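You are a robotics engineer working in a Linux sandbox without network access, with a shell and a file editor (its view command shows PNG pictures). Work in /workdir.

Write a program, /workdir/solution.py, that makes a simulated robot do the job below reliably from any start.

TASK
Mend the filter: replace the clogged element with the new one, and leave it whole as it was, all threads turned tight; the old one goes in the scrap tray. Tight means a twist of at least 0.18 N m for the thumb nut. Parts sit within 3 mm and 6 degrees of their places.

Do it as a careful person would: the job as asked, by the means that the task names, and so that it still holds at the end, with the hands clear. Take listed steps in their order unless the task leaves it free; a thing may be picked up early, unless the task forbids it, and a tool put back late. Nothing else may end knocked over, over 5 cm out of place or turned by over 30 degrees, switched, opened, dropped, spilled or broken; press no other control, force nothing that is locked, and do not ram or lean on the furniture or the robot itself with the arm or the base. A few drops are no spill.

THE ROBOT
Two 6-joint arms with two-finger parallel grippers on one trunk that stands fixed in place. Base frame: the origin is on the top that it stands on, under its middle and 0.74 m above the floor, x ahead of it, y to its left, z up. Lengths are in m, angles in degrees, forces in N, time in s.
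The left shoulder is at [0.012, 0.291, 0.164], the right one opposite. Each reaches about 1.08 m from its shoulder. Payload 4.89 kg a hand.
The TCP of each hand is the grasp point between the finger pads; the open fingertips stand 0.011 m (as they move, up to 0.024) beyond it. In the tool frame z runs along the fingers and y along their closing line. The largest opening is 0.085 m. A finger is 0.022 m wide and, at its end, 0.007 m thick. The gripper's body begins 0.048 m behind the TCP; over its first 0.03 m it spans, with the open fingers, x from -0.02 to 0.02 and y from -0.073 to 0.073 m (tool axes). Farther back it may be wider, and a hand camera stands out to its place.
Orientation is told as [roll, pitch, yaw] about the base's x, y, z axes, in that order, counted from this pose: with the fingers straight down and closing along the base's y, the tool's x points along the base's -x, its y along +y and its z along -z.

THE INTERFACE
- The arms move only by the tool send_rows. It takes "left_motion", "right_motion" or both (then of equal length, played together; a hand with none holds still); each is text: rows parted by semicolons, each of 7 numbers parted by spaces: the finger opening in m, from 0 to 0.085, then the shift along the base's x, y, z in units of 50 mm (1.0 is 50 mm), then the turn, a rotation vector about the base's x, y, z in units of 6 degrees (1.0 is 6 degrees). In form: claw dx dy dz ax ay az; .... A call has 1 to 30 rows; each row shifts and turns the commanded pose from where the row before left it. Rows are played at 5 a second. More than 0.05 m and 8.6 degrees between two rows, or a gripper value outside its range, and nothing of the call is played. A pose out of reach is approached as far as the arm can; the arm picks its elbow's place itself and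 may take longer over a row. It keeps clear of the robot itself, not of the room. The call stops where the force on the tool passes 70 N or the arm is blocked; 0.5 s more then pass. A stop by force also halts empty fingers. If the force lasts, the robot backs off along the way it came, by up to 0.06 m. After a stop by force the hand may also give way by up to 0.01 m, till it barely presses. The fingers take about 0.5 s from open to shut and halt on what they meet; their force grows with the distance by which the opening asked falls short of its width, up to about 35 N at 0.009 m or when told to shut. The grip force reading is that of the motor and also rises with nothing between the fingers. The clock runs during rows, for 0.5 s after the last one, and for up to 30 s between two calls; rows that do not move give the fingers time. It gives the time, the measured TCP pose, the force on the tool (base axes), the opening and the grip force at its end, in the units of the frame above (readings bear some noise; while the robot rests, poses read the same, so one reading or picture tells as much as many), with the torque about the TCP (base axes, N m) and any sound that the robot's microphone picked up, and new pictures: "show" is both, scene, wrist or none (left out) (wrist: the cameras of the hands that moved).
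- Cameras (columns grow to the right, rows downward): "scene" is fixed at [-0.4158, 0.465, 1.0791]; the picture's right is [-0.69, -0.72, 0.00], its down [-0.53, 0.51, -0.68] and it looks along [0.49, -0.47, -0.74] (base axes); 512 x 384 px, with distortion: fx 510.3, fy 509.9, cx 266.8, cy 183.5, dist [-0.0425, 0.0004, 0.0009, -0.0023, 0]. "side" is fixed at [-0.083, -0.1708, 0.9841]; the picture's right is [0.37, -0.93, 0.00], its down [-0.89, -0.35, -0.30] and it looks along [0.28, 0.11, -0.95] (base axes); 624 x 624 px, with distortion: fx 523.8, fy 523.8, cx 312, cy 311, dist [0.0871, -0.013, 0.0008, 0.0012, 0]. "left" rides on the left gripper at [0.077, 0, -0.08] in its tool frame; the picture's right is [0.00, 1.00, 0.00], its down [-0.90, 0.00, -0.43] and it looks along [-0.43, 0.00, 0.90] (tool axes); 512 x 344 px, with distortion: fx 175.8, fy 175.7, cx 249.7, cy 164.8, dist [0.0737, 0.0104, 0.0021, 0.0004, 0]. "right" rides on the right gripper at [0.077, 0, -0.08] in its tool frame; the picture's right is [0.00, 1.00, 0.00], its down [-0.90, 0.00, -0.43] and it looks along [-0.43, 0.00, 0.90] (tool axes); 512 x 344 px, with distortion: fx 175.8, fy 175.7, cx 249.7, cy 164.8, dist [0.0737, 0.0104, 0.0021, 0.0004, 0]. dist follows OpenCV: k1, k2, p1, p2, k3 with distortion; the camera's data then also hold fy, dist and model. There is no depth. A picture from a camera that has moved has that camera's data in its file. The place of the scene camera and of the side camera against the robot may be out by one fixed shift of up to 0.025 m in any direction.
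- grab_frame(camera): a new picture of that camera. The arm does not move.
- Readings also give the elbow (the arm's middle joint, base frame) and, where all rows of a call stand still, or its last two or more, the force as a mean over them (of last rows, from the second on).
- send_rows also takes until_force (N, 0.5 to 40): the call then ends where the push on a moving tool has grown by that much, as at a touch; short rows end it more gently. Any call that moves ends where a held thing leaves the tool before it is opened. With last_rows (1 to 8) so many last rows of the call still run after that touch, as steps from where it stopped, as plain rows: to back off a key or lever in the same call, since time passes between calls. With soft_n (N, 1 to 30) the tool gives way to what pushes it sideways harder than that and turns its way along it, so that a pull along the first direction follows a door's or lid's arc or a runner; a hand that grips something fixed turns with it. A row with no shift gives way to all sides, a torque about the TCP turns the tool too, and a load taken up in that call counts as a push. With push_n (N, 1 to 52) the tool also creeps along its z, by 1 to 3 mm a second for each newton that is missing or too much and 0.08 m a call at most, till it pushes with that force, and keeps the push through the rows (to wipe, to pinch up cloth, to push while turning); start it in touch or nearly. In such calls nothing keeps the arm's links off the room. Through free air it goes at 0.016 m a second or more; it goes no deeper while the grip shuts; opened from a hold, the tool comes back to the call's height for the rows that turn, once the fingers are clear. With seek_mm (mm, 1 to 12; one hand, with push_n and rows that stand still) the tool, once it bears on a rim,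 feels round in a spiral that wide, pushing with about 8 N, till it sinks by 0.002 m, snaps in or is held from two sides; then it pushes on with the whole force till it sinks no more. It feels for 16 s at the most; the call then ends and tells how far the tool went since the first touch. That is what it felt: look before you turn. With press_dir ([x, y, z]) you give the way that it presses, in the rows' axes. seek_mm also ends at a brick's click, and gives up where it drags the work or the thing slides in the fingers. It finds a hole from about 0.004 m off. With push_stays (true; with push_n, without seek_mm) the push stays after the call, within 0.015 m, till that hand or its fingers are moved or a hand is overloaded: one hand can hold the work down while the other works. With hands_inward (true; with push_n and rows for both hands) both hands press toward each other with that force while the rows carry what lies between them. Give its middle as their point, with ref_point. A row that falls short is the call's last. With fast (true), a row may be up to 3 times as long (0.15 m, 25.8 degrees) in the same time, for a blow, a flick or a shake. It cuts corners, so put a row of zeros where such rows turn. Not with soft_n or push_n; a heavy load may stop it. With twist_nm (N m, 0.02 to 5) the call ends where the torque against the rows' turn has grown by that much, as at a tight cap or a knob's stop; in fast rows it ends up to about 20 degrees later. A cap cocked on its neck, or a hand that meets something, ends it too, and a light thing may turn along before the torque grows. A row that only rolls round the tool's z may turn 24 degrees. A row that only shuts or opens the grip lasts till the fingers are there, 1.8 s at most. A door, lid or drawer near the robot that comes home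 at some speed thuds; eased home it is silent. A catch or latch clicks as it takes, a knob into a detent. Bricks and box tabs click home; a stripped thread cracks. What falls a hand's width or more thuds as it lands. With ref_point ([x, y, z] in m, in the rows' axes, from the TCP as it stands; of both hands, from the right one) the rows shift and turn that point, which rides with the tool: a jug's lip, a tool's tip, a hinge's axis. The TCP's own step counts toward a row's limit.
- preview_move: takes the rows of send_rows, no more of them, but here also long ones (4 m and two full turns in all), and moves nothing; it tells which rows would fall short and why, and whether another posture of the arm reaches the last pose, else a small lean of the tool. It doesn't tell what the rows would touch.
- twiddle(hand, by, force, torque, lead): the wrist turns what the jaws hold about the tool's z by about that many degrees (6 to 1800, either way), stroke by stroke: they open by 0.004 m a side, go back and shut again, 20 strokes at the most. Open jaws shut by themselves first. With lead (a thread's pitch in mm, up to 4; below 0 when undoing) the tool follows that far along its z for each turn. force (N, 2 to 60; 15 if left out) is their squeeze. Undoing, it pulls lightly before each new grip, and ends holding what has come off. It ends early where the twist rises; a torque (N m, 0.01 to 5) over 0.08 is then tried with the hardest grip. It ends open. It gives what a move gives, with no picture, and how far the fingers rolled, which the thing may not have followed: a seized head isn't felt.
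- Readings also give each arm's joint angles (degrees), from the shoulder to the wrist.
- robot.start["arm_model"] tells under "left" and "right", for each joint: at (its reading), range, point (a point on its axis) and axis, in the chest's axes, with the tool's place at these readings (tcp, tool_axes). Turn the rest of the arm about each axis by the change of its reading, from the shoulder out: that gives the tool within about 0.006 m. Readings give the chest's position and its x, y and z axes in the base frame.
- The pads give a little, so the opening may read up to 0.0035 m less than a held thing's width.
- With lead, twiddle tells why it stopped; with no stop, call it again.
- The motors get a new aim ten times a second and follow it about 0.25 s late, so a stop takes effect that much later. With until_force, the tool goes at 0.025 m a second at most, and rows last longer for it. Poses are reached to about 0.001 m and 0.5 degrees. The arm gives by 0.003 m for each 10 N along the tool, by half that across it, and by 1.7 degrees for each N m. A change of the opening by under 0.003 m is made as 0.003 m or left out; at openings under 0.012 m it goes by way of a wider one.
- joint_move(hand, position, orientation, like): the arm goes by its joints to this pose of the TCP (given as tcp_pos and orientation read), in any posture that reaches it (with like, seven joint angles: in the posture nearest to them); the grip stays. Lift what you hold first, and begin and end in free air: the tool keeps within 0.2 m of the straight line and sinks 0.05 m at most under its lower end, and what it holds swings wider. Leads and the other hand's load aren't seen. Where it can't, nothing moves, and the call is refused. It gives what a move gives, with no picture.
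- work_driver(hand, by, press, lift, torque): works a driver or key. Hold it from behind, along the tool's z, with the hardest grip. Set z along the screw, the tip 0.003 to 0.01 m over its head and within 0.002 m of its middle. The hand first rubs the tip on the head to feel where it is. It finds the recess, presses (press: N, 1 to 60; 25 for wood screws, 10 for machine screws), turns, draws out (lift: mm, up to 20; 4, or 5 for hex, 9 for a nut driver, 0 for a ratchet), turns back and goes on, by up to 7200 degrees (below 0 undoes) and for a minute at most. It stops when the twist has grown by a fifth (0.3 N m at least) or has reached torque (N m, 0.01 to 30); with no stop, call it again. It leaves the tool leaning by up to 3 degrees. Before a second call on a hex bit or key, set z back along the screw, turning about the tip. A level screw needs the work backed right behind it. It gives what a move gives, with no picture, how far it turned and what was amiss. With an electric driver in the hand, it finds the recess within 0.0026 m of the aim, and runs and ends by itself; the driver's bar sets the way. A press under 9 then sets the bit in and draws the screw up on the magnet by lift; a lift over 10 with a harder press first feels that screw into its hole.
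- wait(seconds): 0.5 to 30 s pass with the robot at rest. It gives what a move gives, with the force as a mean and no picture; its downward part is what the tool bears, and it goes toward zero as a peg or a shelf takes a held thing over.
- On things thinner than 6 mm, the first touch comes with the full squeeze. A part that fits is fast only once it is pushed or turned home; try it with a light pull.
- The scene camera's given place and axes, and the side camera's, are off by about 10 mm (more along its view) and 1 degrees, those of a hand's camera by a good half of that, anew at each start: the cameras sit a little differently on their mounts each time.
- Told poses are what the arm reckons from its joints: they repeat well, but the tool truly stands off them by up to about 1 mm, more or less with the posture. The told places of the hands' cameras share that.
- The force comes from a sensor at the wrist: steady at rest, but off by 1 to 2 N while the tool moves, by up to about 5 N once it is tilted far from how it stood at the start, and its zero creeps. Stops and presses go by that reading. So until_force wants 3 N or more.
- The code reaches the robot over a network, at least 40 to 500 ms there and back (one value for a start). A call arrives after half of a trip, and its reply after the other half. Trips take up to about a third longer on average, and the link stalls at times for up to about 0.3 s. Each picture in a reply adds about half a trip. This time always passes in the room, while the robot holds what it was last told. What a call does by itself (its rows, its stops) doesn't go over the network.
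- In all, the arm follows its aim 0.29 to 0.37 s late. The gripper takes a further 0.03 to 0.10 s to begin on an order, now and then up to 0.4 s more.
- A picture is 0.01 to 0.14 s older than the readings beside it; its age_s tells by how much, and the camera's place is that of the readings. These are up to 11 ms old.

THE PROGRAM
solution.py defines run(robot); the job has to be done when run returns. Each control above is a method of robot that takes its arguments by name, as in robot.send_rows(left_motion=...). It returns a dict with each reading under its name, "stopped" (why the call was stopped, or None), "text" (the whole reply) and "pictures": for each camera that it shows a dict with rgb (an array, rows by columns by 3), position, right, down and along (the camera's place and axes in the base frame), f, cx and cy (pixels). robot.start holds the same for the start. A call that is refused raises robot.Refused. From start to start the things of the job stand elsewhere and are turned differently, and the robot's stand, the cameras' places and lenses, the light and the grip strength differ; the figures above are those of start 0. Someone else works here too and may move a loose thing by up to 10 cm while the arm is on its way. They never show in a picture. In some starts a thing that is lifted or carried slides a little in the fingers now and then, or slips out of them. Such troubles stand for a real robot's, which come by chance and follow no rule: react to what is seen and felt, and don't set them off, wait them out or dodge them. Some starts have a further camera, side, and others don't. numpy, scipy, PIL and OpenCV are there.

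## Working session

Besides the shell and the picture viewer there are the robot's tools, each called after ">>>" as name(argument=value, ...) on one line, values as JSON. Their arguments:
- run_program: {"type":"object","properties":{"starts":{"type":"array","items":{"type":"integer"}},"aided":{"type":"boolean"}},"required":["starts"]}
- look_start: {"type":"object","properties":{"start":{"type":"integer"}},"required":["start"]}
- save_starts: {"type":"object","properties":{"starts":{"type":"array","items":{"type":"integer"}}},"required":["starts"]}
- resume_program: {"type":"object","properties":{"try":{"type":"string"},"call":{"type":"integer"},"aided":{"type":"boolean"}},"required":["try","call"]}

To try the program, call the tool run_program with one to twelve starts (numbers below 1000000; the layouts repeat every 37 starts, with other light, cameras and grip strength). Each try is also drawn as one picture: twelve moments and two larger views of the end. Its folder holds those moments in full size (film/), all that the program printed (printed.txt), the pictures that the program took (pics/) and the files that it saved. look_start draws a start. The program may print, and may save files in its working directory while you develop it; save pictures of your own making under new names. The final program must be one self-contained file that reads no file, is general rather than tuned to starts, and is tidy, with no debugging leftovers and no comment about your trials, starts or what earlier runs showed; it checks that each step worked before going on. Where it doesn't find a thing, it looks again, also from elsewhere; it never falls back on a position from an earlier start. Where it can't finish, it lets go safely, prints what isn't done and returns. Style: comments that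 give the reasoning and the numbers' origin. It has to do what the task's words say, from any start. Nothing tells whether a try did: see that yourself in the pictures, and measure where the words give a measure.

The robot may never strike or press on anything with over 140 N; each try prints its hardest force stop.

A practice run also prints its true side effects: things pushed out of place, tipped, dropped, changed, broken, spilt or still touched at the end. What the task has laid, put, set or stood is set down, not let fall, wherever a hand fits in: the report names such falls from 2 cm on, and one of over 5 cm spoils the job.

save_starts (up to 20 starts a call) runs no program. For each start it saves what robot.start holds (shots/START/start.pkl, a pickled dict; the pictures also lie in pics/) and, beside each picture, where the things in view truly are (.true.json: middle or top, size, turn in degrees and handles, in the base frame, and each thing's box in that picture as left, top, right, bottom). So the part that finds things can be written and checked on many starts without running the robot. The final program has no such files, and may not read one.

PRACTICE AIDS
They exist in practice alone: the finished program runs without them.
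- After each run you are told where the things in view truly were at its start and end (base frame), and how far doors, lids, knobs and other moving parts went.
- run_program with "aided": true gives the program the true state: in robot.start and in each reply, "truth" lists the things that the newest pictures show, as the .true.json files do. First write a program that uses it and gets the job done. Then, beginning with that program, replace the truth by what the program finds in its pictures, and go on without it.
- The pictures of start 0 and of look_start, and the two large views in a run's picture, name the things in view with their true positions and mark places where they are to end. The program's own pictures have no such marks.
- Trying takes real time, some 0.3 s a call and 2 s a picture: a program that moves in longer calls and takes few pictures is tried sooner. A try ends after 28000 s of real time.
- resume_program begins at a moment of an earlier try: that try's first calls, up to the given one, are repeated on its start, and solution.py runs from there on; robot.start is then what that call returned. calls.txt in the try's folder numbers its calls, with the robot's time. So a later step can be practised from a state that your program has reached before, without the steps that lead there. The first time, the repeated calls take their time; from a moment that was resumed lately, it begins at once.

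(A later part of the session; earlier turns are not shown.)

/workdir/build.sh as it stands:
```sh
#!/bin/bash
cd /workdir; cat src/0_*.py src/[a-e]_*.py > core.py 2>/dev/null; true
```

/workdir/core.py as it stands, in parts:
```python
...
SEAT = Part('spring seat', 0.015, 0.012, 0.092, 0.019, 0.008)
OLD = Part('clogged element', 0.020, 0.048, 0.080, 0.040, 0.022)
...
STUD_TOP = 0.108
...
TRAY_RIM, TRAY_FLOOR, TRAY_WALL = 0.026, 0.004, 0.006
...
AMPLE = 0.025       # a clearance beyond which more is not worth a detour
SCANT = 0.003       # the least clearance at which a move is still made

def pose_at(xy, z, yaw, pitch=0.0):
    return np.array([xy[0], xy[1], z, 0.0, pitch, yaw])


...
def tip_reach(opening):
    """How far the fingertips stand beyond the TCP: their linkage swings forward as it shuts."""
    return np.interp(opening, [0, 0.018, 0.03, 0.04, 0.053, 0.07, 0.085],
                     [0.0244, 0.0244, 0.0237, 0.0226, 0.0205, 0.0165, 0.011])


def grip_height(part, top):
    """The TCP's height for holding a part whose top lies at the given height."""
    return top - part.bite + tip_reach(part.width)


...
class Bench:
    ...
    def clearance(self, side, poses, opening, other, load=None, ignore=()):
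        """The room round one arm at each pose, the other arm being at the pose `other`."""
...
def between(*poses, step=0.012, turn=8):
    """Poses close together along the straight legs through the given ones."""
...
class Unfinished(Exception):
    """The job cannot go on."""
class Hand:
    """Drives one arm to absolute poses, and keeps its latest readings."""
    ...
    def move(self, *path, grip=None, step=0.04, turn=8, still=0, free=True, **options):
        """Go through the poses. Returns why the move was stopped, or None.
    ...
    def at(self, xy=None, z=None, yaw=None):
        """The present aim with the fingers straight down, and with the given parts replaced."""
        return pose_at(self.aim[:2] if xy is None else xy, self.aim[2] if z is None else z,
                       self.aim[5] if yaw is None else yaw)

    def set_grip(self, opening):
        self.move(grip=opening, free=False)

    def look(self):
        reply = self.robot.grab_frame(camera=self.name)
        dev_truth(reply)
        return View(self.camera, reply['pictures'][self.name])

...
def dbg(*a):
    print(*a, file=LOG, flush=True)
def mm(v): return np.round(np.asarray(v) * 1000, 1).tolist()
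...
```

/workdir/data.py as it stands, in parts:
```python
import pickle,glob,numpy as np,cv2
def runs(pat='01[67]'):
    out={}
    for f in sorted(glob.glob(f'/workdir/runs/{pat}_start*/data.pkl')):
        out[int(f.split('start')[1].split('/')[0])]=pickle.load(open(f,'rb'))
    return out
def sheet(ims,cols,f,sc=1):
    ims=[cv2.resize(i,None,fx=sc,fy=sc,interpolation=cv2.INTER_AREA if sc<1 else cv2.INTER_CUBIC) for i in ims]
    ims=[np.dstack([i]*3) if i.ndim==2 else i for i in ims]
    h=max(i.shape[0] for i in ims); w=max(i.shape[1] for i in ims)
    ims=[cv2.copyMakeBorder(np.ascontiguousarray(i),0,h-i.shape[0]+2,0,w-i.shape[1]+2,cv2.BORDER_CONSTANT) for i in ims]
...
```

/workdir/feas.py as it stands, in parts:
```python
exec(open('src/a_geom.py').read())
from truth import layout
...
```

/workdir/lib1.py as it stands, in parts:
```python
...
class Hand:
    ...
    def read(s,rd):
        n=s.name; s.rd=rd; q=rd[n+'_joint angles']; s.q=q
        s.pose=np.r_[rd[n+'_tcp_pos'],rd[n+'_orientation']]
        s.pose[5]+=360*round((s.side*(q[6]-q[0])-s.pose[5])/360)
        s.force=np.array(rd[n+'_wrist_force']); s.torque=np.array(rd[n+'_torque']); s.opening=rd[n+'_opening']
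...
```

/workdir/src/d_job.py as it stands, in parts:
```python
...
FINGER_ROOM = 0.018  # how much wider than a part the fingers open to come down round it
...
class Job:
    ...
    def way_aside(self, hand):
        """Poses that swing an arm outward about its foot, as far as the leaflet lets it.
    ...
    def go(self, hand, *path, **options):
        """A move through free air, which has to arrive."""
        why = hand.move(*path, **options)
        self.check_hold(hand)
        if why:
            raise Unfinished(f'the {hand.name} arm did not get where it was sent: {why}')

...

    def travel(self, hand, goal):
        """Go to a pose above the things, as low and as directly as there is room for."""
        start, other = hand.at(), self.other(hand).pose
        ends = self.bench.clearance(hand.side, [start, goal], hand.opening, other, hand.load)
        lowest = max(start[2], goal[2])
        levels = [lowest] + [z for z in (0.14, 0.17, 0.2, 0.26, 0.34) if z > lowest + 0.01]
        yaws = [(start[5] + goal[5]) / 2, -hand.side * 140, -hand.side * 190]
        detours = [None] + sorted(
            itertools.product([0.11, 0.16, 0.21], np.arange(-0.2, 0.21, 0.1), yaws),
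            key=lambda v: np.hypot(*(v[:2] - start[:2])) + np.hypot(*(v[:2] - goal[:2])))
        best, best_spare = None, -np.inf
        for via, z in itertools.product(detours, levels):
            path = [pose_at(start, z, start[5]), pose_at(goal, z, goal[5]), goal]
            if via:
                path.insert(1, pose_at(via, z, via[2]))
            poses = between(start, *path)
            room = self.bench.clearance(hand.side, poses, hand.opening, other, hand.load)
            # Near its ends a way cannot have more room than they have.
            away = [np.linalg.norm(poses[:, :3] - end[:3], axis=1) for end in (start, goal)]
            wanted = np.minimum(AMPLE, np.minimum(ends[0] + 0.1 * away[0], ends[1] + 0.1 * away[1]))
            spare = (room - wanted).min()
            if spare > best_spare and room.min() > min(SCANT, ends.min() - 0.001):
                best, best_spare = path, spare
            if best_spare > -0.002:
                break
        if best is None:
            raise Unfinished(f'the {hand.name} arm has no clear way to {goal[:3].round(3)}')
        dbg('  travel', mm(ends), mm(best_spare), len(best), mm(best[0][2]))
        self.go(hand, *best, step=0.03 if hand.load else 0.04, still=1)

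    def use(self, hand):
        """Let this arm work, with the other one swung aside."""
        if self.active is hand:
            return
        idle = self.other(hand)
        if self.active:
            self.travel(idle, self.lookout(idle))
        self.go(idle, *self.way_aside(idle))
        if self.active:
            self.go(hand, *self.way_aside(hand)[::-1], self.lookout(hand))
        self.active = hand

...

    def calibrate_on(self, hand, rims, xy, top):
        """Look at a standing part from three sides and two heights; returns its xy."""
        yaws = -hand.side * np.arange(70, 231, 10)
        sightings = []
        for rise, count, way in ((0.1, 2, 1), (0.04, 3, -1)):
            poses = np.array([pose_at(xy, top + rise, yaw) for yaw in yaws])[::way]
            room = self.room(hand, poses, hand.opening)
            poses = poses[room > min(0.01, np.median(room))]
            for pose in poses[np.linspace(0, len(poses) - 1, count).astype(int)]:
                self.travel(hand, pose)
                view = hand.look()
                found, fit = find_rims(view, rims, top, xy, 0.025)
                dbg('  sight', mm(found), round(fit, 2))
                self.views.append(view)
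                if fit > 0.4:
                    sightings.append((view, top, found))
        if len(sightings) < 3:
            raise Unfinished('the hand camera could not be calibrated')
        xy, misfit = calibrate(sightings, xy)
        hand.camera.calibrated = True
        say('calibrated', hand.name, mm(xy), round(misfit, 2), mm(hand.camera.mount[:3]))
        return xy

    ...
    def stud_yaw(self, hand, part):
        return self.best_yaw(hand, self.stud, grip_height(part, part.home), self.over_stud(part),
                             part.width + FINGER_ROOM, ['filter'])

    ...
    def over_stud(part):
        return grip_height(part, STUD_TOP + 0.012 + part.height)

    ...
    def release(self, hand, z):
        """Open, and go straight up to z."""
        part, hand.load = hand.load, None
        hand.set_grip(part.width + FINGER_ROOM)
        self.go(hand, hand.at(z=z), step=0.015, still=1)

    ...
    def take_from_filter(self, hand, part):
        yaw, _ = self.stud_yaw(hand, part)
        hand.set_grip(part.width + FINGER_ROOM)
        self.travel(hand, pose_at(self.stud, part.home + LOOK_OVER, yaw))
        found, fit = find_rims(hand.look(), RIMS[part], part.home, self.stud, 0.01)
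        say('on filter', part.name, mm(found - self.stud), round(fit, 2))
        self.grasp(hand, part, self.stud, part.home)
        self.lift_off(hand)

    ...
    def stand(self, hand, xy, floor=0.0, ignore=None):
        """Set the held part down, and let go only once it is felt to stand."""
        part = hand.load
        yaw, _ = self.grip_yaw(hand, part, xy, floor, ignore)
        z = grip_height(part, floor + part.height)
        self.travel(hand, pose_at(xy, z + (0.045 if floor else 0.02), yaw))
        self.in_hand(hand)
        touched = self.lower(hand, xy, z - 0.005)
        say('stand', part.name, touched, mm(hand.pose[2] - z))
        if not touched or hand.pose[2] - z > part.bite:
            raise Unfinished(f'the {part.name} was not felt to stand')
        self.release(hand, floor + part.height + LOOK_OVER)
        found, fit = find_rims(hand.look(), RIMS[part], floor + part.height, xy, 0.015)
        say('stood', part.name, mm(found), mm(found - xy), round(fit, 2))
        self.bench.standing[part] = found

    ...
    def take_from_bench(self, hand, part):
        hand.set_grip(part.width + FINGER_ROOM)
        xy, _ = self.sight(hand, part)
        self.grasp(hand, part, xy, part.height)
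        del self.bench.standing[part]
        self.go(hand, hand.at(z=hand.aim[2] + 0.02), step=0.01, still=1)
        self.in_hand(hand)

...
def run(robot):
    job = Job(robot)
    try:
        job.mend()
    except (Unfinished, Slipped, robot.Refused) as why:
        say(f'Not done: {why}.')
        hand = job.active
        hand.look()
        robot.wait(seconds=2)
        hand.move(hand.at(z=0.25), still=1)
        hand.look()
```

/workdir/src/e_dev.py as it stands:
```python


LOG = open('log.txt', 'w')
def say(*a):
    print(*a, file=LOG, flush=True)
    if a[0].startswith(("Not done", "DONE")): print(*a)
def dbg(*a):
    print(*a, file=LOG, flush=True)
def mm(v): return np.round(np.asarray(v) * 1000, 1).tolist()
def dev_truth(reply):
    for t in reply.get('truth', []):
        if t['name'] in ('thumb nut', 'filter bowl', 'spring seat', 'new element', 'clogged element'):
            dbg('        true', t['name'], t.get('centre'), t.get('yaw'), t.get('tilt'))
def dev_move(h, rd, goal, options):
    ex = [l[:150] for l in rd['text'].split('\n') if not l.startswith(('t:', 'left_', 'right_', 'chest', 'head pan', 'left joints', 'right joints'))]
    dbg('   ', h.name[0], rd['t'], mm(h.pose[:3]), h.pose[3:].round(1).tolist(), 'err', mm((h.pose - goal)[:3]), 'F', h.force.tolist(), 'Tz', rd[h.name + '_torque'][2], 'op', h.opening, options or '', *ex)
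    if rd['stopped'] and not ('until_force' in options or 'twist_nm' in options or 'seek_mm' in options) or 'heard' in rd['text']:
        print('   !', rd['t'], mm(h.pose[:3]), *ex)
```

View /workdir/v/a.png

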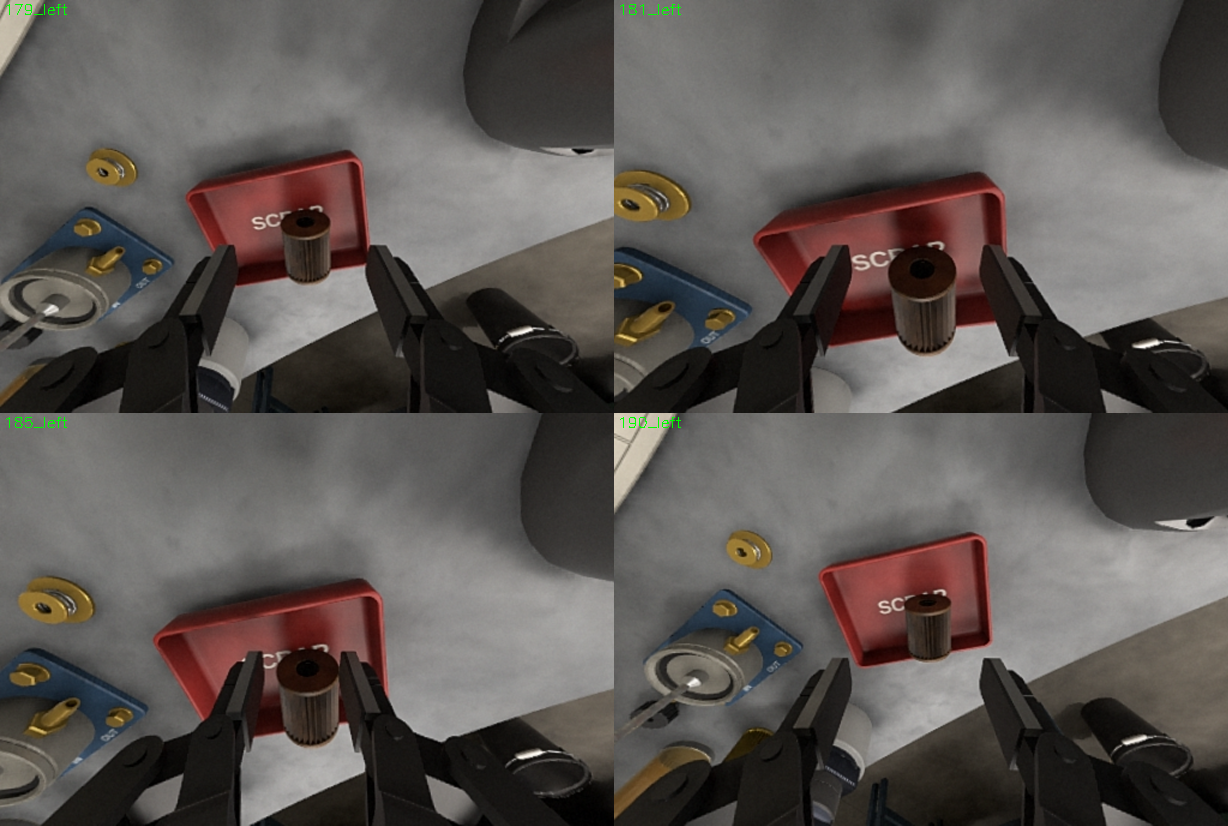

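```bash
cd /workdir; cat > solution.py <<'EOF'
import sys, pickle
sys.path.insert(0,'/workdir')
from core import *
def run(robot):
    h=Hand(robot,'left')
    h.set_grip(0.066)
    robot.wait(seconds=3)
    rd=robot.grab_frame(camera='left')
    t=[t for t in rd['truth'] if t['name']=='clogged element'][0]
    print(t)
    xy=np.array(t['centre'][:2]); yaw=(t['yaw']+240)%180-240
    h.move(pose_at(xy,0.1,yaw),still=1); h.look()
    z=0.029+tip_reach(0.048)
    print(h.move(pose_at(xy,z,yaw),step=0.004,until_force=6)); h.look()
    h.set_grip(0.04); print(h.opening)
    h.move(pose_at(xy,z+0.03,yaw),still=1); h.look()
    h.move(pose_at([0.076,-0.195],z+0.03,yaw),still=1)
    print(h.move(pose_at([0.076,-0.195],z-0.005,yaw),step=0.002,until_force=4))
    h.set_grip(0.066); h.move(h.at(z=0.12),still=1); h.look()
EOF
```

```text
(no output)
```

>>> resume_program(try="021_start113", call=143, aided=true)

```text
start 113: the program ran to its end; ended at 259 s after 15 calls; force stops 0; side effects: ff worn was dropped, not set down; picture: runs/024_start113/film.png
truly, at the start (base frame, m): new element middle [0.046, 0.08, 0.024], turned -176.0 degrees; spring seat middle [0.145, -0.01, 0.086], turned -90.0 degrees; filter bowl middle [0.145, -0.01, 0.064], turned -90.0 degrees; thumb nut middle [0.145, -0.01, 0.104], turned -90.0 degrees; clogged element middle [0.145, -0.01, 0.056], turned -90.0 degrees; scrap tray top [0.074, -0.191, 0.004], turned -117.0 degrees; light switch rocker middle [0.533, 0.2, 0.453], turned to 7.0 degrees (shut -7.0, open 7.0); filter leaflet middle [0.353, -0.075, 0.133], turned -89.0 degrees
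truly, at the end (base frame, m): new element middle [0.046, 0.08, 0.024], turned -176.0 degrees; spring seat middle [0.192, -0.116, 0.006], turned -60.0 degrees; filter bowl middle [0.084, 0.16, 0.032], turned -90.0 degrees; thumb nut middle [0.144, 0.101, 0.008], turned 13.0 degrees; clogged element middle [0.076, -0.194, 0.024], turned 55.0 degrees; scrap tray top [0.074, -0.191, 0.004], turned -117.0 degrees; scrap tray middle [0.074, -0.191, 0.013], turned -117.0 degrees; filter leaflet middle [0.353, -0.075, 0.133], turned -89.0 degrees
truly, parts that move: light switch rocker turns from -7 (shut) to 7 (open) degrees: 7 at the start, 7 to 7 on the way, 7 at the end
{'name': 'clogged element', 'centre': [0.052, -0.195, 0.024], 'size': [0.04, 0.04, 0.048], 'yaw': 55.0, 'tilt': 90, 'foot_top_z': [-0.001, 0.049]}
None
0.048
stopped in row 17 (left hand): the force on the tool changed by as much as was asked; the commanded pose now lies on the row's line, as far along as the tool got
```

```bash
cd /workdir; cat > solution.py <<'EOF'
import sys, pickle
sys.path.insert(0,'/workdir')
from core import *
def run(robot):
    h=Hand(robot,'left')
    h.set_grip(0.066)
    robot.wait(seconds=3)
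    rd=robot.grab_frame(camera='left')
    t=[t for t in rd['truth'] if t['name']=='clogged element'][0]
    print(t)
    xy=np.array(t['centre'][:2]); yaw=(t['yaw']+240)%180-240
    h.move(pose_at(xy,0.1,yaw),still=1)
    z=0.029+tip_reach(0.048)
    print(h.move(pose_at(xy,z,yaw),step=0.004,until_force=6))
    h.set_grip(0.04); print(h.opening)
    h.move(pose_at(xy,z+0.1,yaw),still=1)
    for p,dz in (([0.19,-0.2],-0.004),([0.076,-0.195],0)):
        h.move(pose_at(p,z+0.1,yaw),pose_at(p,z+0.02,yaw),still=1)
        print(h.move(pose_at(p,z+dz-0.005,yaw),step=0.002,until_force=4))
        zz=h.aim[2]
        h.set_grip(0.066); h.move(h.at(z=0.12),still=1); robot.wait(seconds=2)
        if dz:
            h.move(h.at(z=zz),step=0.01); h.set_grip(0.04); print(h.opening); h.move(h.at(z=z+0.1))
    h.look()
EOF
```

```text
(no output)
```

>>> resume_program(try="021_start113", call=143, aided=true)

```text
start 113: the program ran to its end; ended at 277 s after 21 calls; force stops 0; side effects: ff worn was dropped, not set down; picture: runs/025_start113/film.png
truly, at the start (base frame, m): new element middle [0.046, 0.08, 0.024], turned -176.0 degrees; spring seat middle [0.145, -0.01, 0.086], turned -90.0 degrees; filter bowl middle [0.145, -0.01, 0.064], turned -90.0 degrees; thumb nut middle [0.145, -0.01, 0.104], turned -90.0 degrees; clogged element middle [0.145, -0.01, 0.056], turned -90.0 degrees; scrap tray top [0.074, -0.191, 0.004], turned -117.0 degrees; light switch rocker middle [0.533, 0.2, 0.453], turned to 7.0 degrees (shut -7.0, open 7.0); filter leaflet middle [0.353, -0.075, 0.133], turned -89.0 degrees
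truly, at the end (base frame, m): new element middle [0.046, 0.08, 0.024], turned -176.0 degrees; spring seat middle [0.192, -0.116, 0.006], turned -60.0 degrees; filter bowl middle [0.084, 0.16, 0.032], turned -90.0 degrees; thumb nut middle [0.144, 0.101, 0.008], turned 13.0 degrees; clogged element middle [0.076, -0.194, 0.024], turned 55.0 degrees; scrap tray top [0.074, -0.191, 0.004], turned -117.0 degrees; scrap tray middle [0.074, -0.191, 0.013], turned -117.0 degrees; filter leaflet middle [0.353, -0.075, 0.133], turned -89.0 degrees
truly, parts that move: light switch rocker turns from -7 (shut) to 7 (open) degrees: 7 at the start, 7 to 7 on the way, 7 at the end
{'name': 'clogged element', 'centre': [0.052, -0.195, 0.024], 'size': [0.04, 0.04, 0.048], 'yaw': 55.0, 'tilt': 90, 'foot_top_z': [-0.001, 0.049]}
None
0.048
stopped in row 15 (left hand): the force on the tool changed by as much as was asked; the commanded pose now lies on the row's line, as far along as the tool got
0.048
stopped in row 12 (left hand): the force on the tool changed by as much as was asked; the commanded pose now lies on the row's line, as far along as the tool got
```

```bash
cd /workdir; python - <<'EOF'
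p='src/d_job.py'; s=open(p).read()
a=s.index("    def travel(self"); b=s.index("    def use(self")
s=s[:a]+'''    def travel(self, hand, goal):
        """Go to a pose by the shortest way that has room."""
        start, other = hand.at(), self.other(hand).pose
        ends = self.bench.clearance(hand.side, [start, goal], hand.opening, other, hand.load)
        margin = CARRY if hand.load else AMPLE

        def spare(poses):
            """The room beyond what is wanted; near its ends a way has no more than they have."""
            room = self.bench.clearance(hand.side, poses, hand.opening, other, hand.load)
            wanted = [room_there + 0.1 * np.linalg.norm(poses[:, :2] - end[:2], axis=1)
                      for room_there, end in zip(ends, (start, goal))]
            return room - np.clip(np.minimum(*wanted) - 0.001, SCANT, margin)

        # An empty hand stays up. A load is kept low, so that it has not far to fall if it slips.
        levels = (min if hand.load else max)(start[2], goal[2]) + 0.3 * np.linspace(0, 1, 13) ** 2
        yaws = [(start[5] + goal[5]) / 2, -hand.side * 140, -hand.side * 190]
        detours = sorted(itertools.product([0.11, 0.16, 0.21], np.arange(-0.2, 0.21, 0.1), yaws),
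                         key=lambda v: np.hypot(*(v[:2] - start[:2])) + np.hypot(*(v[:2] - goal[:2])))
        best, best_spare = None, -np.inf
        for via in [None] + detours:
            corners = [start, pose_at(via, 0, via[2]), goal] if via else [start, goal]
            track = between(*np.array(corners) * [1, 1, 0, 1, 1, 1])
            table = np.repeat(track[:, None], len(levels), 1)
            table[..., 2] = levels
            spares = np.minimum(spare(table.reshape(-1, 6)), 0).reshape(len(track), -1)
            heights = levels[np.argmax(spares - 0.001 * levels, 1)]
            heights[[0, -1]] = np.maximum(heights[[0, -1]], [start[2], goal[2]])
            track[:, 2] = ndimage.maximum_filter1d(heights, 3) if hand.load else heights.max()
            least = spare(between(start, *track, goal)).min()
            if least > best_spare:
                best, best_spare = [start, *track, goal], least
            if least > -0.002:
                break
        room = self.bench.clearance(hand.side, between(*best), hand.opening, other, hand.load)
        if room.min() < min(SCANT, ends.min() - 0.001):
            raise Unfinished(f'the {hand.name} arm has no clear way to {goal[:3].round(3)}')
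        best = bends(best)
        dbg('  travel', mm(ends), mm(best_spare), via, [mm(p[:3]) for p in best])
        self.go(hand, *best[1:], step=0.02 if hand.load else 0.04, still=1)

'''+s[b:]
s=s.replace('''    def calibrate_on(self''','''    def review(self, hand):
        """Look over the whole bench from above the filter."""
        poses = np.array([pose_at([x, 0], z, -hand.side * yaw) for z in (0.28, 0.32)
                          for x in (0.16, 0.19) for yaw in (180, 165, 150)])
        room = np.minimum(self.room(hand, poses, hand.opening), AMPLE)
        self.travel(hand, poses[room.argmax()])
        view = hand.look()
        dev_review(self, view)

    def calibrate_on(self''')
s=s.replace('''        yaw, _ = self.stud_yaw(hand, part)
        hand.set_grip(part.width + FINGER_ROOM)
''','''        yaw, _ = self.stud_yaw(hand, part)
        self.review(hand)
        hand.set_grip(part.width + FINGER_ROOM)
''')
s=s.replace('''        hand.set_grip(part.width + FINGER_ROOM)
        xy, _ = self.sight''','''        self.review(hand)
        hand.set_grip(part.width + FINGER_ROOM)
        xy, _ = self.sight''')
s=s.replace("z + (0.045 if floor else 0.02)","z + CARRY + (TRAY_RIM - floor if floor else 0)")
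s=s.replace("self.go(hand, hand.at(z=hand.aim[2] + 0.02), step=0.01, still=1)","self.go(hand, hand.at(z=hand.aim[2] + CARRY), step=0.01, still=1)")
a=s.index("        hand = job.active\n")
s=s[:a]+'''        hand = job.active
        hand.look()
        robot.wait(seconds=2)
        hand.load = None
        hand.move(hand.at(z=0.25), still=1)
        job.review(hand)
    dev_save()
'''
open(p,'w').write(s)
p='src/a_geom.py'; s=open(p).read()
s=s.replace("SCANT = 0.003","CARRY = 0.015       # the clearance at which a part is carried over the bench and past things\nSCANT = 0.003")
s+='''

def bends(path):
    """The poses of a path at which it does not just go straight on."""
    path = np.array(path)
    path = path[np.r_[True, np.abs(np.diff(path, axis=0)).max(1) > 1e-6]]
    steps = np.diff(path, axis=0)
    turning = np.abs(np.diff(steps, axis=0)).max(1) > 1e-6
    return [path[0], *path[1:-1][turning], path[-1]]
'''
open(p,'w').write(s)
p='src/e_dev.py'; s=open(p).read()
s+='''
import pickle
SHOTS = []
def dev_review(job, view):
    b = job.bench
    SHOTS.append(dict(picture=view.picture, mount=view.camera.mount.copy(), grey=view.camera.grey, side=job.active.side, other=job.other(job.active).pose.copy(), pose=job.active.pose.copy(),
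                      card=b.card, tray=b.tray, plate=b.plate.copy(), standing={p.name: xy.copy() for p, xy in b.standing.items()}))
def dev_save():
    pickle.dump(SHOTS, open('shots.pkl', 'wb'))
'''
open(p,'w').write(s)
EOF
./build.sh; cp core.py solution.py; cat > t3.py <<'EOF'
import time
from core import *
class R: 
    start={f'{n}_{k}':v for n in('left','right') for k,v in dict(tcp_pos=[0.145,-0.01,0.168],orientation=[0,0,-140],wrist_force=[0,0,0],torque=[0,0,0],opening=0.04).items()}
    start['left_joint angles']=[58,0,0,0,0,0,-82]; start['right_joint angles']=[58,0,0,0,0,0,-82]
j=Job(R); b=j.bench
b.card=np.array([0.256,-0.07,1]); b.plate=np.array([0.145,-0.01,0]); b.tray=np.array([0.074,-0.191,-117]); b.standing={SEAT:np.array([0.192,-0.116])}; b.stack_top=STUD_TOP
h=j.hands[0]; j.hands[1].pose=j.way_aside(j.hands[1])[-1]; j.active=h; h.load=OLD
j.go=lambda *a,**k:None
t=time.time(); j.travel(h,pose_at([0.074,-0.191],grip_height(OLD,0.052)+0.037,-140)); print(time.time()-t)
h.load=None
t=time.time(); j.travel(h,pose_at([0.074,-0.191],grip_height(OLD,0.052)+0.037,-140)); print(time.time()-t)
t=time.time(); j.travel(h,h.aim.copy()); print(time.time()-t)
print(open('log.txt').read())
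EOF
python t3.py
```

```text
0.06466794013977051
0.03715658187866211
0.008572816848754883
  travel [11.4, 15.0] -0.0 None [[145.0, -10.0, 168.0], [145.0, -10.0, 191.7], [119.9, -73.9, 191.7], [115.8, -84.5, 91.7], [107.4, -105.8, 91.7], [103.2, -116.5, 89.6], [74.0, -191.0, 89.6]]
  travel [36.4, 40.0] 11.4 None [[145.0, -10.0, 168.0], [74.0, -191.0, 168.0], [74.0, -191.0, 89.6]]
  travel [36.4, 36.4] 11.4 None [[145.0, -10.0, 168.0], [145.0, -10.0, 168.0]]
```

```bash
cd /workdir; python - <<'EOF'
p='src/d_job.py'; s=open(p).read()
s=s.replace("""        yaws = [(start[5] + goal[5]) / 2,""","""        levels = np.unique(np.r_[levels, max(start[2], goal[2])])
        yaws = [(start[5] + goal[5]) / 2,""")
s=s.replace("STUD_TOP + 0.012 + part.height","STUD_TOP + CARRY + part.height")
s=s.replace("np.clip(np.minimum(*wanted) - 0.001, SCANT, margin)","np.clip(np.minimum(*wanted), SCANT, margin) + 0.002")
s=s.replace("""            if least > -0.002:
                break
        room =""","""            if least > -0.001:
                break
        room =""")
open(p,'w').write(s)
EOF
./build.sh; cp core.py solution.py; python t3.py
```

```text
0.07084274291992188
0.035564422607421875
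0.00835418701171875
  travel [11.4, 15.0] -0.0 None [[145.0, -10.0, 168.0], [140.8, -20.6, 191.7], [124.1, -63.2, 191.7], [119.9, -73.9, 164.6], [115.8, -84.5, 89.6], [74.0, -191.0, 89.6]]
  travel [36.4, 40.0] 13.4 None [[145.0, -10.0, 168.0], [74.0, -191.0, 168.0], [74.0, -191.0, 89.6]]
  travel [36.4, 36.4] 13.4 None [[145.0, -10.0, 168.0], [145.0, -10.0, 168.0]]
```

>>> run_program(starts=[113,123,124,125,126,127,128,129,130,131,132,133])

```text
start 113: the program ran to its end; ended at 202 s after 120 calls; force stops 0; side effects: none; picture: runs/026_start113/film.png
truly, at the start (base frame, m): new element middle [0.046, 0.08, 0.024], turned -176.0 degrees; spring seat middle [0.145, -0.01, 0.086], turned -90.0 degrees; filter bowl middle [0.145, -0.01, 0.064], turned -90.0 degrees; thumb nut middle [0.145, -0.01, 0.104], turned -90.0 degrees; clogged element middle [0.145, -0.01, 0.056], turned -90.0 degrees; scrap tray top [0.074, -0.191, 0.004], turned -117.0 degrees; light switch rocker middle [0.533, 0.2, 0.453], turned to 7.0 degrees (shut -7.0, open 7.0); filter leaflet middle [0.353, -0.075, 0.133], turned -89.0 degrees
truly, at the end (base frame, m): new element middle [0.046, 0.08, 0.024], turned -176.0 degrees; spring seat middle [0.146, -0.01, 0.086], turned -89.0 degrees; filter bowl middle [0.147, -0.01, 0.068], turned -89.0 degrees; thumb nut middle [0.143, 0.1, 0.008], turned 16.0 degrees; clogged element middle [0.146, -0.01, 0.056], turned -89.0 degrees; scrap tray top [0.074, -0.191, 0.004], turned -117.0 degrees; filter leaflet middle [0.353, -0.075, 0.133], turned -89.0 degrees; scrap tray middle [0.074, -0.191, 0.013], turned -117.0 degrees
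truly, parts that move: light switch rocker turns from -7 (shut) to 7 (open) degrees: 7 at the start, 7 to 7 on the way, 7 at the end
Not done: the bowl has left the fingers.

start 123: the program ran to its end; ended at 515 s after 299 calls; force stops 0; side effects: none; picture: runs/026_start123/film.png
truly, at the start (base frame, m): new element middle [0.047, 0.102, 0.024], turned 69.0 degrees; spring seat middle [0.145, -0.01, 0.086], turned -90.0 degrees; filter bowl middle [0.145, -0.01, 0.064], turned -90.0 degrees; thumb nut middle [0.145, -0.01, 0.104], turned -90.0 degrees; clogged element middle [0.145, -0.01, 0.056], turned -90.0 degrees; scrap tray top [0.11, -0.242, 0.004], turned -92.0 degrees; light switch rocker middle [0.534, 0.2, 0.453], turned to 7.0 degrees (shut -7.0, open 7.0); filter leaflet middle [0.364, 0.015, 0.133], turned -97.0 degrees
truly, at the end (base frame, m): new element middle [0.145, -0.011, 0.056], turned 58.0 degrees; spring seat middle [0.145, -0.01, 0.086], turned -88.0 degrees; filter bowl middle [0.146, -0.01, 0.064], turned -90.0 degrees; thumb nut middle [0.145, -0.01, 0.104], turned -52.0 degrees; clogged element middle [0.109, -0.239, 0.028], turned -91.0 degrees; scrap tray top [0.11, -0.242, 0.004], turned -92.0 degrees; light switch rocker middle [0.534, 0.2, 0.453], turned to 7.0 degrees (shut -7.0, open 7.0); filter leaflet middle [0.364, 0.015, 0.133], turned -97.0 degrees
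truly, parts that move: light switch rocker turns from -7 (shut) to 7 (open) degrees: 7 at the start, 7 to 7 on the way, 7 at the end
DONE top diff -0.1

start 124: the program ran to its end; ended at 514 s after 293 calls; force stops 0; side effects: none; picture: runs/026_start124/film.png
truly, at the start (base frame, m): new element middle [0.229, 0.16, 0.024], turned -106.0 degrees; filter bowl middle [0.145, 0.09, 0.064], turned -90.0 degrees; thumb nut middle [0.145, 0.09, 0.104], turned -90.0 degrees; clogged element middle [0.145, 0.09, 0.056], turned -90.0 degrees; scrap tray top [0.067, -0.165, 0.004], turned -62.0 degrees; light switch rocker middle [0.534, 0.3, 0.453], turned to 7.0 degrees (shut -7.0, open 7.0); filter leaflet middle [0.381, 0.165, 0.133], turned -94.0 degrees
truly, at the end (base frame, m): new element middle [0.145, 0.09, 0.056], turned -106.0 degrees; spring seat middle [0.146, 0.09, 0.086], turned -89.0 degrees; filter bowl middle [0.145, 0.089, 0.064], turned -89.0 degrees; thumb nut middle [0.145, 0.09, 0.104], turned -57.0 degrees; clogged element middle [0.067, -0.163, 0.028], turned -91.0 degrees; scrap tray top [0.067, -0.165, 0.004], turned -62.0 degrees; filter leaflet middle [0.381, 0.165, 0.133], turned -94.0 degrees; light switch rocker middle [0.534, 0.3, 0.453], turned to 7.0 degrees (shut -7.0, open 7.0)
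truly, parts that move: light switch rocker turns from -7 (shut) to 7 (open) degrees: 7 at the start, 7 to 7 on the way, 7 at the end
DONE top diff -0.1

start 125: the program ran to its end; ended at 500 s after 299 calls; force stops 0; side effects: none; picture: runs/026_start125/film.png
truly, at the start (base frame, m): new element middle [0.032, 0.117, 0.024], turned 164.0 degrees; spring seat middle [0.145, -0.01, 0.086], turned -90.0 degrees; filter bowl middle [0.145, -0.01, 0.064], turned -90.0 degrees; thumb nut middle [0.145, -0.01, 0.104], turned -90.0 degrees; clogged element middle [0.145, -0.01, 0.056], turned -90.0 degrees; scrap tray top [0.145, -0.174, 0.004], turned -122.0 degrees; filter leaflet middle [0.376, -0.119, 0.133], turned -91.0 degrees
truly, at the end (base frame, m): new element middle [0.145, -0.01, 0.056], turned 165.0 degrees; spring seat middle [0.145, -0.011, 0.086], turned -89.0 degrees; filter bowl middle [0.145, -0.01, 0.064], turned -90.0 degrees; thumb nut middle [0.145, -0.01, 0.104], turned -112.0 degrees; clogged element middle [0.146, -0.165, 0.028], turned -91.0 degrees; scrap tray top [0.145, -0.174, 0.004], turned -122.0 degrees; light switch rocker middle [0.533, 0.2, 0.453], turned to 7.0 degrees (shut -7.0, open 7.0); filter leaflet middle [0.376, -0.119, 0.133], turned -91.0 degrees
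truly, parts that move: light switch rocker turns from -7 (shut) to 7 (open) degrees: 7 at the start, 7 to 7 on the way, 7 at the end
DONE top diff 0.0

start 126: the program ran to its end; ended at 553 s after 300 calls; force stops 0; side effects: none; picture: runs/026_start126/film.png
truly, at the start (base frame, m): new element middle [0.025, 0.221, 0.024], turned -121.0 degrees; spring seat middle [0.145, -0.01, 0.086], turned -90.0 degrees; filter bowl middle [0.145, -0.01, 0.064], turned -90.0 degrees; thumb nut middle [0.145, -0.01, 0.104], turned -90.0 degrees; clogged element middle [0.145, -0.01, 0.056], turned -90.0 degrees; scrap tray top [0.223, -0.28, 0.004], turned -84.0 degrees; light switch rocker middle [0.534, 0.2, 0.453], turned to 7.0 degrees (shut -7.0, open 7.0); filter leaflet middle [0.403, -0.061, 0.133], turned -89.0 degrees; scrap tray middle [0.223, -0.28, 0.013], turned -84.0 degrees
truly, at the end (base frame, m): new element middle [0.145, -0.01, 0.056], turned -119.0 degrees; spring seat middle [0.144, -0.01, 0.086], turned -91.0 degrees; filter bowl middle [0.145, -0.009, 0.064], turned -90.0 degrees; thumb nut middle [0.145, -0.01, 0.104], turned -49.0 degrees; clogged element middle [0.233, -0.249, 0.028], turned -89.0 degrees; scrap tray top [0.223, -0.28, 0.004], turned -84.0 degrees; filter leaflet middle [0.403, -0.061, 0.133], turned -89.0 degrees; scrap tray middle [0.223, -0.28, 0.013], turned -84.0 degrees
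truly, parts that move: light switch rocker turns from -7 (shut) to 7 (open) degrees: 7 at the start, 7 to 7 on the way, 7 at the end
DONE top diff 0.2

start 127: the program ran to its end; ended at 350 s after 197 calls; force stops 0; side effects: none; picture: runs/026_start127/film.png
truly, at the start (base frame, m): new element middle [0.168, 0.17, 0.024], turned 159.0 degrees; spring seat middle [0.145, -0.01, 0.086], turned -90.0 degrees; filter bowl middle [0.145, -0.01, 0.064], turned -90.0 degrees; thumb nut middle [0.145, -0.01, 0.104], turned -90.0 degrees; clogged element middle [0.145, -0.01, 0.056], turned -90.0 degrees; scrap tray top [0.101, -0.18, 0.004], turned -129.0 degrees; filter leaflet middle [0.406, -0.06, 0.133], turned -94.0 degrees; scrap tray middle [0.101, -0.18, 0.013], turned -129.0 degrees
truly, at the end (base frame, m): new element middle [0.145, -0.01, 0.056], turned 159.0 degrees; spring seat middle [0.145, -0.011, 0.086], turned -90.0 degrees; filter bowl middle [0.282, 0.128, 0.032], turned -90.0 degrees; thumb nut middle [0.228, -0.043, 0.008], turned -47.0 degrees; clogged element middle [0.105, -0.184, 0.028], turned -91.0 degrees; scrap tray top [0.101, -0.18, 0.004], turned -129.0 degrees; filter leaflet middle [0.406, -0.06, 0.133], turned -94.0 degrees; scrap tray middle [0.101, -0.18, 0.013], turned -129.0 degrees
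Not done: the bowl is not where it was.

start 128: the program ran to its end; ended at 638 s after 409 calls; force stops 0; side effects: none; picture: runs/026_start128/film.png
truly, at the start (base frame, m): new element middle [0.249, -0.045, 0.024], turned 118.0 degrees; spring seat middle [0.105, -0.04, 0.086], turned 90.0 degrees; filter bowl middle [0.105, -0.04, 0.064], turned 90.0 degrees; thumb nut middle [0.105, -0.04, 0.104], turned 90.0 degrees; clogged element middle [0.105, -0.04, 0.056], turned 90.0 degrees; scrap tray top [0.147, 0.138, 0.004], turned 56.0 degrees
truly, at the end (base frame, m): new element middle [0.105, -0.04, 0.056], turned 67.0 degrees; spring seat middle [0.104, -0.04, 0.086], turned 91.0 degrees; filter bowl middle [0.104, -0.04, 0.064], turned 90.0 degrees; thumb nut middle [0.105, -0.04, 0.104], turned 35.0 degrees; clogged element middle [0.15, 0.137, 0.028], turned 141.0 degrees; scrap tray top [0.147, 0.138, 0.004], turned 56.0 degrees; scrap tray middle [0.147, 0.138, 0.013], turned 56.0 degrees
DONE top diff 0.2

start 129: the program ran to its end; ended at 485 s after 294 calls; force stops 0; side effects: none; picture: runs/026_start129/film.png
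truly, at the start (base frame, m): new element middle [0.073, 0.199, 0.024], turned -78.0 degrees; spring seat middle [0.145, 0.09, 0.086], turned -90.0 degrees; filter bowl middle [0.145, 0.09, 0.064], turned -90.0 degrees; thumb nut middle [0.145, 0.09, 0.104], turned -90.0 degrees; clogged element middle [0.145, 0.09, 0.056], turned -90.0 degrees; scrap tray top [0.091, -0.171, 0.004], turned -119.0 degrees; light switch rocker middle [0.534, 0.3, 0.453], turned to 7.0 degrees (shut -7.0, open 7.0); filter leaflet middle [0.4, 0.126, 0.133], turned -90.0 degrees
truly, at the end (base frame, m): new element middle [0.145, 0.09, 0.056], turned -19.0 degrees; spring seat middle [0.145, 0.09, 0.086], turned -91.0 degrees; filter bowl middle [0.145, 0.091, 0.064], turned -100.0 degrees; thumb nut middle [0.145, 0.09, 0.104], turned -54.0 degrees; clogged element middle [0.096, -0.169, 0.028], turned -89.0 degrees; scrap tray top [0.091, -0.171, 0.004], turned -119.0 degrees; scrap tray middle [0.091, -0.171, 0.013], turned -119.0 degrees
truly, parts that move: light switch rocker turns from -7 (shut) to 7 (open) degrees: 7 at the start, 7 to 7 on the way, 7 at the end
DONE top diff 0.0

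start 130: the program ran to its end; ended at 467 s after 293 calls; force stops 0; side effects: none; picture: runs/026_start130/film.png
truly, at the start (base frame, m): new element middle [0.101, 0.13, 0.024], turned -116.0 degrees; spring seat middle [0.145, -0.01, 0.086], turned -90.0 degrees; filter bowl middle [0.145, -0.01, 0.064], turned -90.0 degrees; thumb nut middle [0.145, -0.01, 0.104], turned -90.0 degrees; clogged element middle [0.145, -0.01, 0.056], turned -90.0 degrees; scrap tray top [0.069, -0.177, 0.004], turned -79.0 degrees; light switch rocker middle [0.534, 0.2, 0.453], turned to 7.0 degrees (shut -7.0, open 7.0); filter leaflet middle [0.395, 0.101, 0.133], turned -90.0 degrees
truly, at the end (base frame, m): new element middle [0.145, -0.01, 0.056], turned -116.0 degrees; spring seat middle [0.145, -0.01, 0.086], turned -90.0 degrees; filter bowl middle [0.144, -0.01, 0.064], turned -90.0 degrees; thumb nut middle [0.145, -0.01, 0.104], turned 174.0 degrees; clogged element middle [0.073, -0.168, 0.028], turned -90.0 degrees; scrap tray top [0.069, -0.177, 0.004], turned -79.0 degrees; scrap tray middle [0.069, -0.177, 0.013], turned -79.0 degrees; filter leaflet middle [0.395, 0.101, 0.133], turned -90.0 degrees
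truly, parts that move: light switch rocker turns from -7 (shut) to 7 (open) degrees: 7 at the start, 7 to 7 on the way, 7 at the end
DONE top diff 0.1

start 131: the program ran to its end; ended at 374 s after 205 calls; force stops 0; side effects: ff bowl is still touched; picture: runs/026_start131/film.png
truly, at the start (base frame, m): new element middle [0.083, 0.171, 0.024], turned -130.0 degrees; spring seat middle [0.145, 0.09, 0.086], turned -90.0 degrees; filter bowl middle [0.145, 0.09, 0.064], turned -90.0 degrees; thumb nut middle [0.145, 0.09, 0.104], turned -90.0 degrees; clogged element middle [0.145, 0.09, 0.056], turned -90.0 degrees; scrap tray top [0.057, -0.142, 0.004], turned -119.0 degrees; light switch rocker middle [0.534, 0.3, 0.453], turned to 7.0 degrees (shut -7.0, open 7.0); filter leaflet middle [0.389, 0.011, 0.133], turned -91.0 degrees
truly, at the end (base frame, m): new element middle [0.145, 0.09, 0.056], turned -92.0 degrees; spring seat middle [0.145, 0.09, 0.086], turned -89.0 degrees; filter bowl middle [0.16, 0.001, 0.238], turned -124.0 degrees; thumb nut middle [0.217, 0.016, 0.008], turned -90.0 degrees; clogged element middle [0.05, -0.164, 0.028], turned -91.0 degrees; scrap tray top [0.057, -0.142, 0.004], turned -119.0 degrees; filter leaflet middle [0.389, 0.011, 0.133], turned -91.0 degrees; scrap tray middle [0.057, -0.142, 0.013], turned -119.0 degrees
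truly, parts that move: light switch rocker turns from -7 (shut) to 7 (open) degrees: 7 at the start, 7 to 7 on the way, 7 at the end
Not done: the bowl does not go home.

start 132: the program ran to its end; ended at 550 s after 305 calls; force stops 0; side effects: none; picture: runs/026_start132/film.png
truly, at the start (base frame, m): new element middle [0.136, 0.082, 0.024], turned -120.0 degrees; spring seat middle [0.145, -0.01, 0.086], turned -90.0 degrees; filter bowl middle [0.145, -0.01, 0.064], turned -90.0 degrees; thumb nut middle [0.145, -0.01, 0.104], turned -90.0 degrees; clogged element middle [0.145, -0.01, 0.056], turned -90.0 degrees; scrap tray top [0.142, -0.196, 0.004], turned -74.0 degrees; filter leaflet middle [0.364, 0.104, 0.133], turned -99.0 degrees
truly, at the end (base frame, m): new element middle [0.145, -0.01, 0.056], turned -170.0 degrees; spring seat middle [0.146, -0.01, 0.086], turned -89.0 degrees; filter bowl middle [0.144, -0.01, 0.064], turned -90.0 degrees; thumb nut middle [0.145, -0.01, 0.104], turned -129.0 degrees; clogged element middle [0.148, -0.191, 0.028], turned -91.0 degrees; scrap tray top [0.142, -0.196, 0.004], turned -74.0 degrees; filter leaflet middle [0.364, 0.104, 0.133], turned -99.0 degrees
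DONE top diff 0.0

start 133: the program ran to its end; ended at 515 s after 295 calls; force stops 0; side effects: none; picture: runs/026_start133/film.png
truly, at the start (base frame, m): new element middle [0.021, 0.175, 0.024], turned -7.0 degrees; spring seat middle [0.145, 0.09, 0.086], turned -90.0 degrees; filter bowl middle [0.145, 0.09, 0.064], turned -90.0 degrees; thumb nut middle [0.145, 0.09, 0.104], turned -90.0 degrees; clogged element middle [0.145, 0.09, 0.056], turned -90.0 degrees; scrap tray top [0.138, -0.097, 0.004], turned -83.0 degrees; light switch rocker middle [0.534, 0.3, 0.453], turned to 7.0 degrees (shut -7.0, open 7.0); filter leaflet middle [0.356, -0.037, 0.133], turned -91.0 degrees
truly, at the end (base frame, m): new element middle [0.145, 0.089, 0.056], turned -7.0 degrees; spring seat middle [0.144, 0.09, 0.086], turned -74.0 degrees; filter bowl middle [0.145, 0.089, 0.064], turned -90.0 degrees; thumb nut middle [0.145, 0.09, 0.104], turned -56.0 degrees; clogged element middle [0.14, -0.092, 0.028], turned -91.0 degrees; scrap tray top [0.138, -0.097, 0.004], turned -83.0 degrees; light switch rocker middle [0.534, 0.3, 0.453], turned to 7.0 degrees (shut -7.0, open 7.0); filter leaflet middle [0.356, -0.037, 0.133], turned -91.0 degrees; scrap tray middle [0.138, -0.097, 0.013], turned -83.0 degrees
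truly, parts that move: light switch rocker turns from -7 (shut) to 7 (open) degrees: 7 at the start, 7 to 7 on the way, 7 at the end
DONE top diff 0.0
```

```bash
cd /workdir; grep -B14 -A2 "^Not done" runs/026_start113/log.txt | cut -c1-200; echo; grep -B14 -A2 "^Not done" runs/026_start131/log.txt | cut -c1-330; echo; grep "stood bowl\|sight bowl" runs/026_start127/log.txt; cat > ih.sh <<'EOF'
for d in "$@"; do echo -n "${d##*t} "; grep -h "^in hand\|^stand \|^on stud\|^sought" $d/log.txt | sed -e 's/thumb nut/N/;s/spring seat/S/;s/clogged element/O/;s/new element/E/;s/bowl/B/' | awk '{ if ($1=="in") printf "%s%s%s ", $3,$4,$5; else if ($1=="stand") printf "|z%s| ", $4; else if ($1=="on") printf "|s%s| ", $5; else printf "SEEK ";}'; echo; done
EOF
bash ih.sh runs/026_start131 runs/026_start113 runs/026_start130; ls runs/026_start131/pics | grep png | tail -6
```

```text
stand thumb nut True -0.6
    l 176.6 [143.9, 99.9, 26.1] [0.0, 0.0, -110.2] err [0.0, 0.0, 0.0] F [-0.1, 0.4, 0.9] Tz 0.01 op 0.0486 
    l 178.2 [143.6, 99.9, 64.9] [0.0, 0.0, -110.2] err [-0.3, 0.0, -0.1] F [-0.1, -0.2, 0.3] Tz 0.0 op 0.0486 
stood thumb nut [143.9, 99.1] [-0.1, -0.9] 0.92
  travel [30.2, 123.4] 7.2 None [[143.8, 99.9, 65.0], [143.8, 99.9, 280.0], [160.0, 0.0, 280.0]]
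    l 182.2 [160.5, -0.2, 279.6] [0.0, -0.1, -180.1] err [0.5, -0.2, -0.4] F [-0.7, 0.7, 0.9] Tz 0.0 op 0.0486 
    l 183.6 [160.5, -0.2, 279.6] [0.0, -0.1, -180.0] err [0.3, -0.1, -0.2] F [-0.4, 0.7, 1.2] Tz 0.0 op 0.0717 
  travel [123.5, 24.8] 2.0 None [[160.2, -0.1, 279.8], [145.3, -10.1, 279.8], [145.3, -10.1, 146.5]]
    l 186.3 [145.0, -9.9, 146.6] [0.0, 0.0, -140.0] err [-0.3, 0.2, 0.1] F [0.2, 0.3, 0.8] Tz 0.0 op 0.0717 
on filter bowl [0.2, -0.3] 0.71
    l 187.4 [145.1, -10.2, 126.5] [0.0, 0.0, -140.0] err [-0.2, -0.1, -0.0] F [0.1, 0.3, 0.7] Tz 0.01 op 0.0717 
    l 189.9 [145.2, -10.2, 93.6] [0.1, 0.0, -140.0] err [-0.1, -0.1, 0.6] F [-0.2, 0.2, 0.3] Tz 0.01 op 0.0717 {'until_force': 6}
    l 191.7 [145.1, -10.2, 93.9] [0.1, 0.0, -140.0] err [-0.2, -0.0, 0.7] F [0.6, 0.5, 1.2] Tz 0.02 op 0.0528 
    l 195.6 [145.1, -9.8, 173.4] [0.2, -0.1, -140.0] err [-0.2, 0.3, -10.6] F [0.4, 0.6, 0.4] Tz 0.01 op 0.0451 {'until_force': 15} stopped in row 17 (left hand): the held thing left the tool; the com
Not done: the bowl has left the fingers.
    l 199.6 [145.1, -9.4, 250.4] [0.2, -0.1, -140.0] err [0.0, 0.4, 0.4] F [0.3, -0.4, 0.3] Tz 0.01 op 0.0451 
  travel [99.8, 123.4] 76.8 None [[145.1, -9.6, 250.2], [145.1, -9.6, 280.0], [160.0, 0.0, 280.0]]

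    l 344.2 [35.6, 100.3, 114.5] [0.0, 0.0, -130.4] err [-0.2, 0.1, 0.0] F [0.4, -0.1, 0.3] Tz 0.02 op 0.0707 
sight bowl [35.7, 100.2] [-0.2, 0.0] 0.89
    l 345.6 [35.8, 100.2, 94.6] [-0.1, 0.0, -130.4] err [0.1, 0.0, 0.1] F [0.1, 0.0, -0.3] Tz 0.01 op 0.0707 
    l 348.2 [35.9, 99.6, 61.5] [0.0, 0.0, -130.4] err [0.2, -0.6, 0.5] F [0.3, 0.0, 0.3] Tz 0.02 op 0.0707 {'until_force': 6}
    l 349.5 [35.9, 99.6, 61.6] [0.1, 0.0, -130.4] err [0.1, -0.4, 0.4] F [0.4, -0.1, 0.9] Tz 0.02 op 0.0522 
    l 350.9 [35.8, 99.7, 76.5] [0.0, 0.0, -130.4] err [0.0, -0.3, 0.3] F [0.1, 0.0, -1.2] Tz -0.03 op 0.0522 
in hand bowl [-0.5, -0.8] 0.74 0.0522
  travel [27.0, 15.0] 2.0 None [[35.8, 99.9, 76.3], [46.7, 98.8, 76.3], [57.5, 97.8, 109.7], [68.4, 96.8, 178.4], [79.3, 95.7, 184.0], [144.5, 89.5, 184.0]]
    l 354.8 [144.5, 89.9, 183.9] [-0.3, -0.1, -140.1] err [-0.0, 0.4, -0.1] F [-0.5, -0.1, -0.3] Tz -0.01 op 0.0522 
in hand bowl [-0.3, -0.4] 0.68 0.0522
    l 360.5 [144.5, 89.8, 100.6] [-0.2, -0.1, -140.1] err [-0.0, 0.3, 12.6] F [0.7, -0.1, 0.7] Tz -0.01 op 0.0522 {'until_force': 4} stopped in row 23 (left hand): the force on the tool changed by as much as was asked; the commanded pose now lies on the row's line, as far along as t
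on stud bowl True 7.6 [-0.0, 0.3]
    l 365.9 [145.6, 89.5, 100.6] [-0.1, -0.3, -140.1] err [1.1, -0.3, 0.0] F [-1.1, -0.4, 1.0] Tz 0.0 op 0.0522 {'push_n': 6, 'seek_mm': 4} the left tool went since the first touch: [0.0011, -0.0001, 0.0] stopped in row 6 (left hand): it sank and bears again, or is held from two sides; the commanded pose is now the measured one
sought bowl 7.6 [1.1, -0.0]
Not done: the bowl does not go home.
    l 370.9 [145.2, 89.6, 250.4] [0.0, -0.1, -140.1] err [-0.4, 0.1, 0.4] F [0.2, -0.1, -1.1] Tz 0.0 op 0.0522 
  travel [120.6, 123.4] 97.6 None [[145.4, 89.5, 250.2], [145.4, 89.5, 280.0], [160.0, 0.0, 280.0]]

stood bowl [253.1, 39.7] [1.1, -0.3] 1.14
sight bowl [242.9, 35.5] [-10.2, -4.2] 0.11
131 N[-0.4,-0.5] N[0.7,-1.0] |z-0.1| B[-0.3,-0.4] B[0.0,-0.6] |z1.0| S[0.5,-0.7] S[-0.1,-1.0] |z-0.2| O[0.6,-0.7] O[0.3,-0.5] |z-0.8| E[0.4,-0.5] E[0.8,-0.6] |s-0.8| S[-0.1,-0.5] S[0.8,-0.7] |s-0.9| B[-0.5,-0.8] B[-0.3,-0.4] |s7.6| SEEK 
113 N[-0.4,0.5] N[-0.0,0.5] |z-0.6| 
130 N[-0.8,-0.6] N[-1.0,-0.1] |z0.0| B[-0.9,1.3] B[-1.6,-1.1] |z-0.1| S[-0.7,0.2] S[-1.4,0.2] |z-0.1| O[-1.5,-0.7] O[-1.5,-1.0] |z-0.0| E[-1.2,0.3] E[-1.4,-0.0] |s-0.4| S[-1.6,-0.0] S[-1.0,0.1] |s0.8| B[-0.7,-1.6] B[-0.7,1.6] |s0.4| N[-0.2,0.0] N[-0.4,0.3] |s-1.3| 
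225_left.png
228_left.png
233_left.png
236_left.png
239_left.png
243_left.png
```

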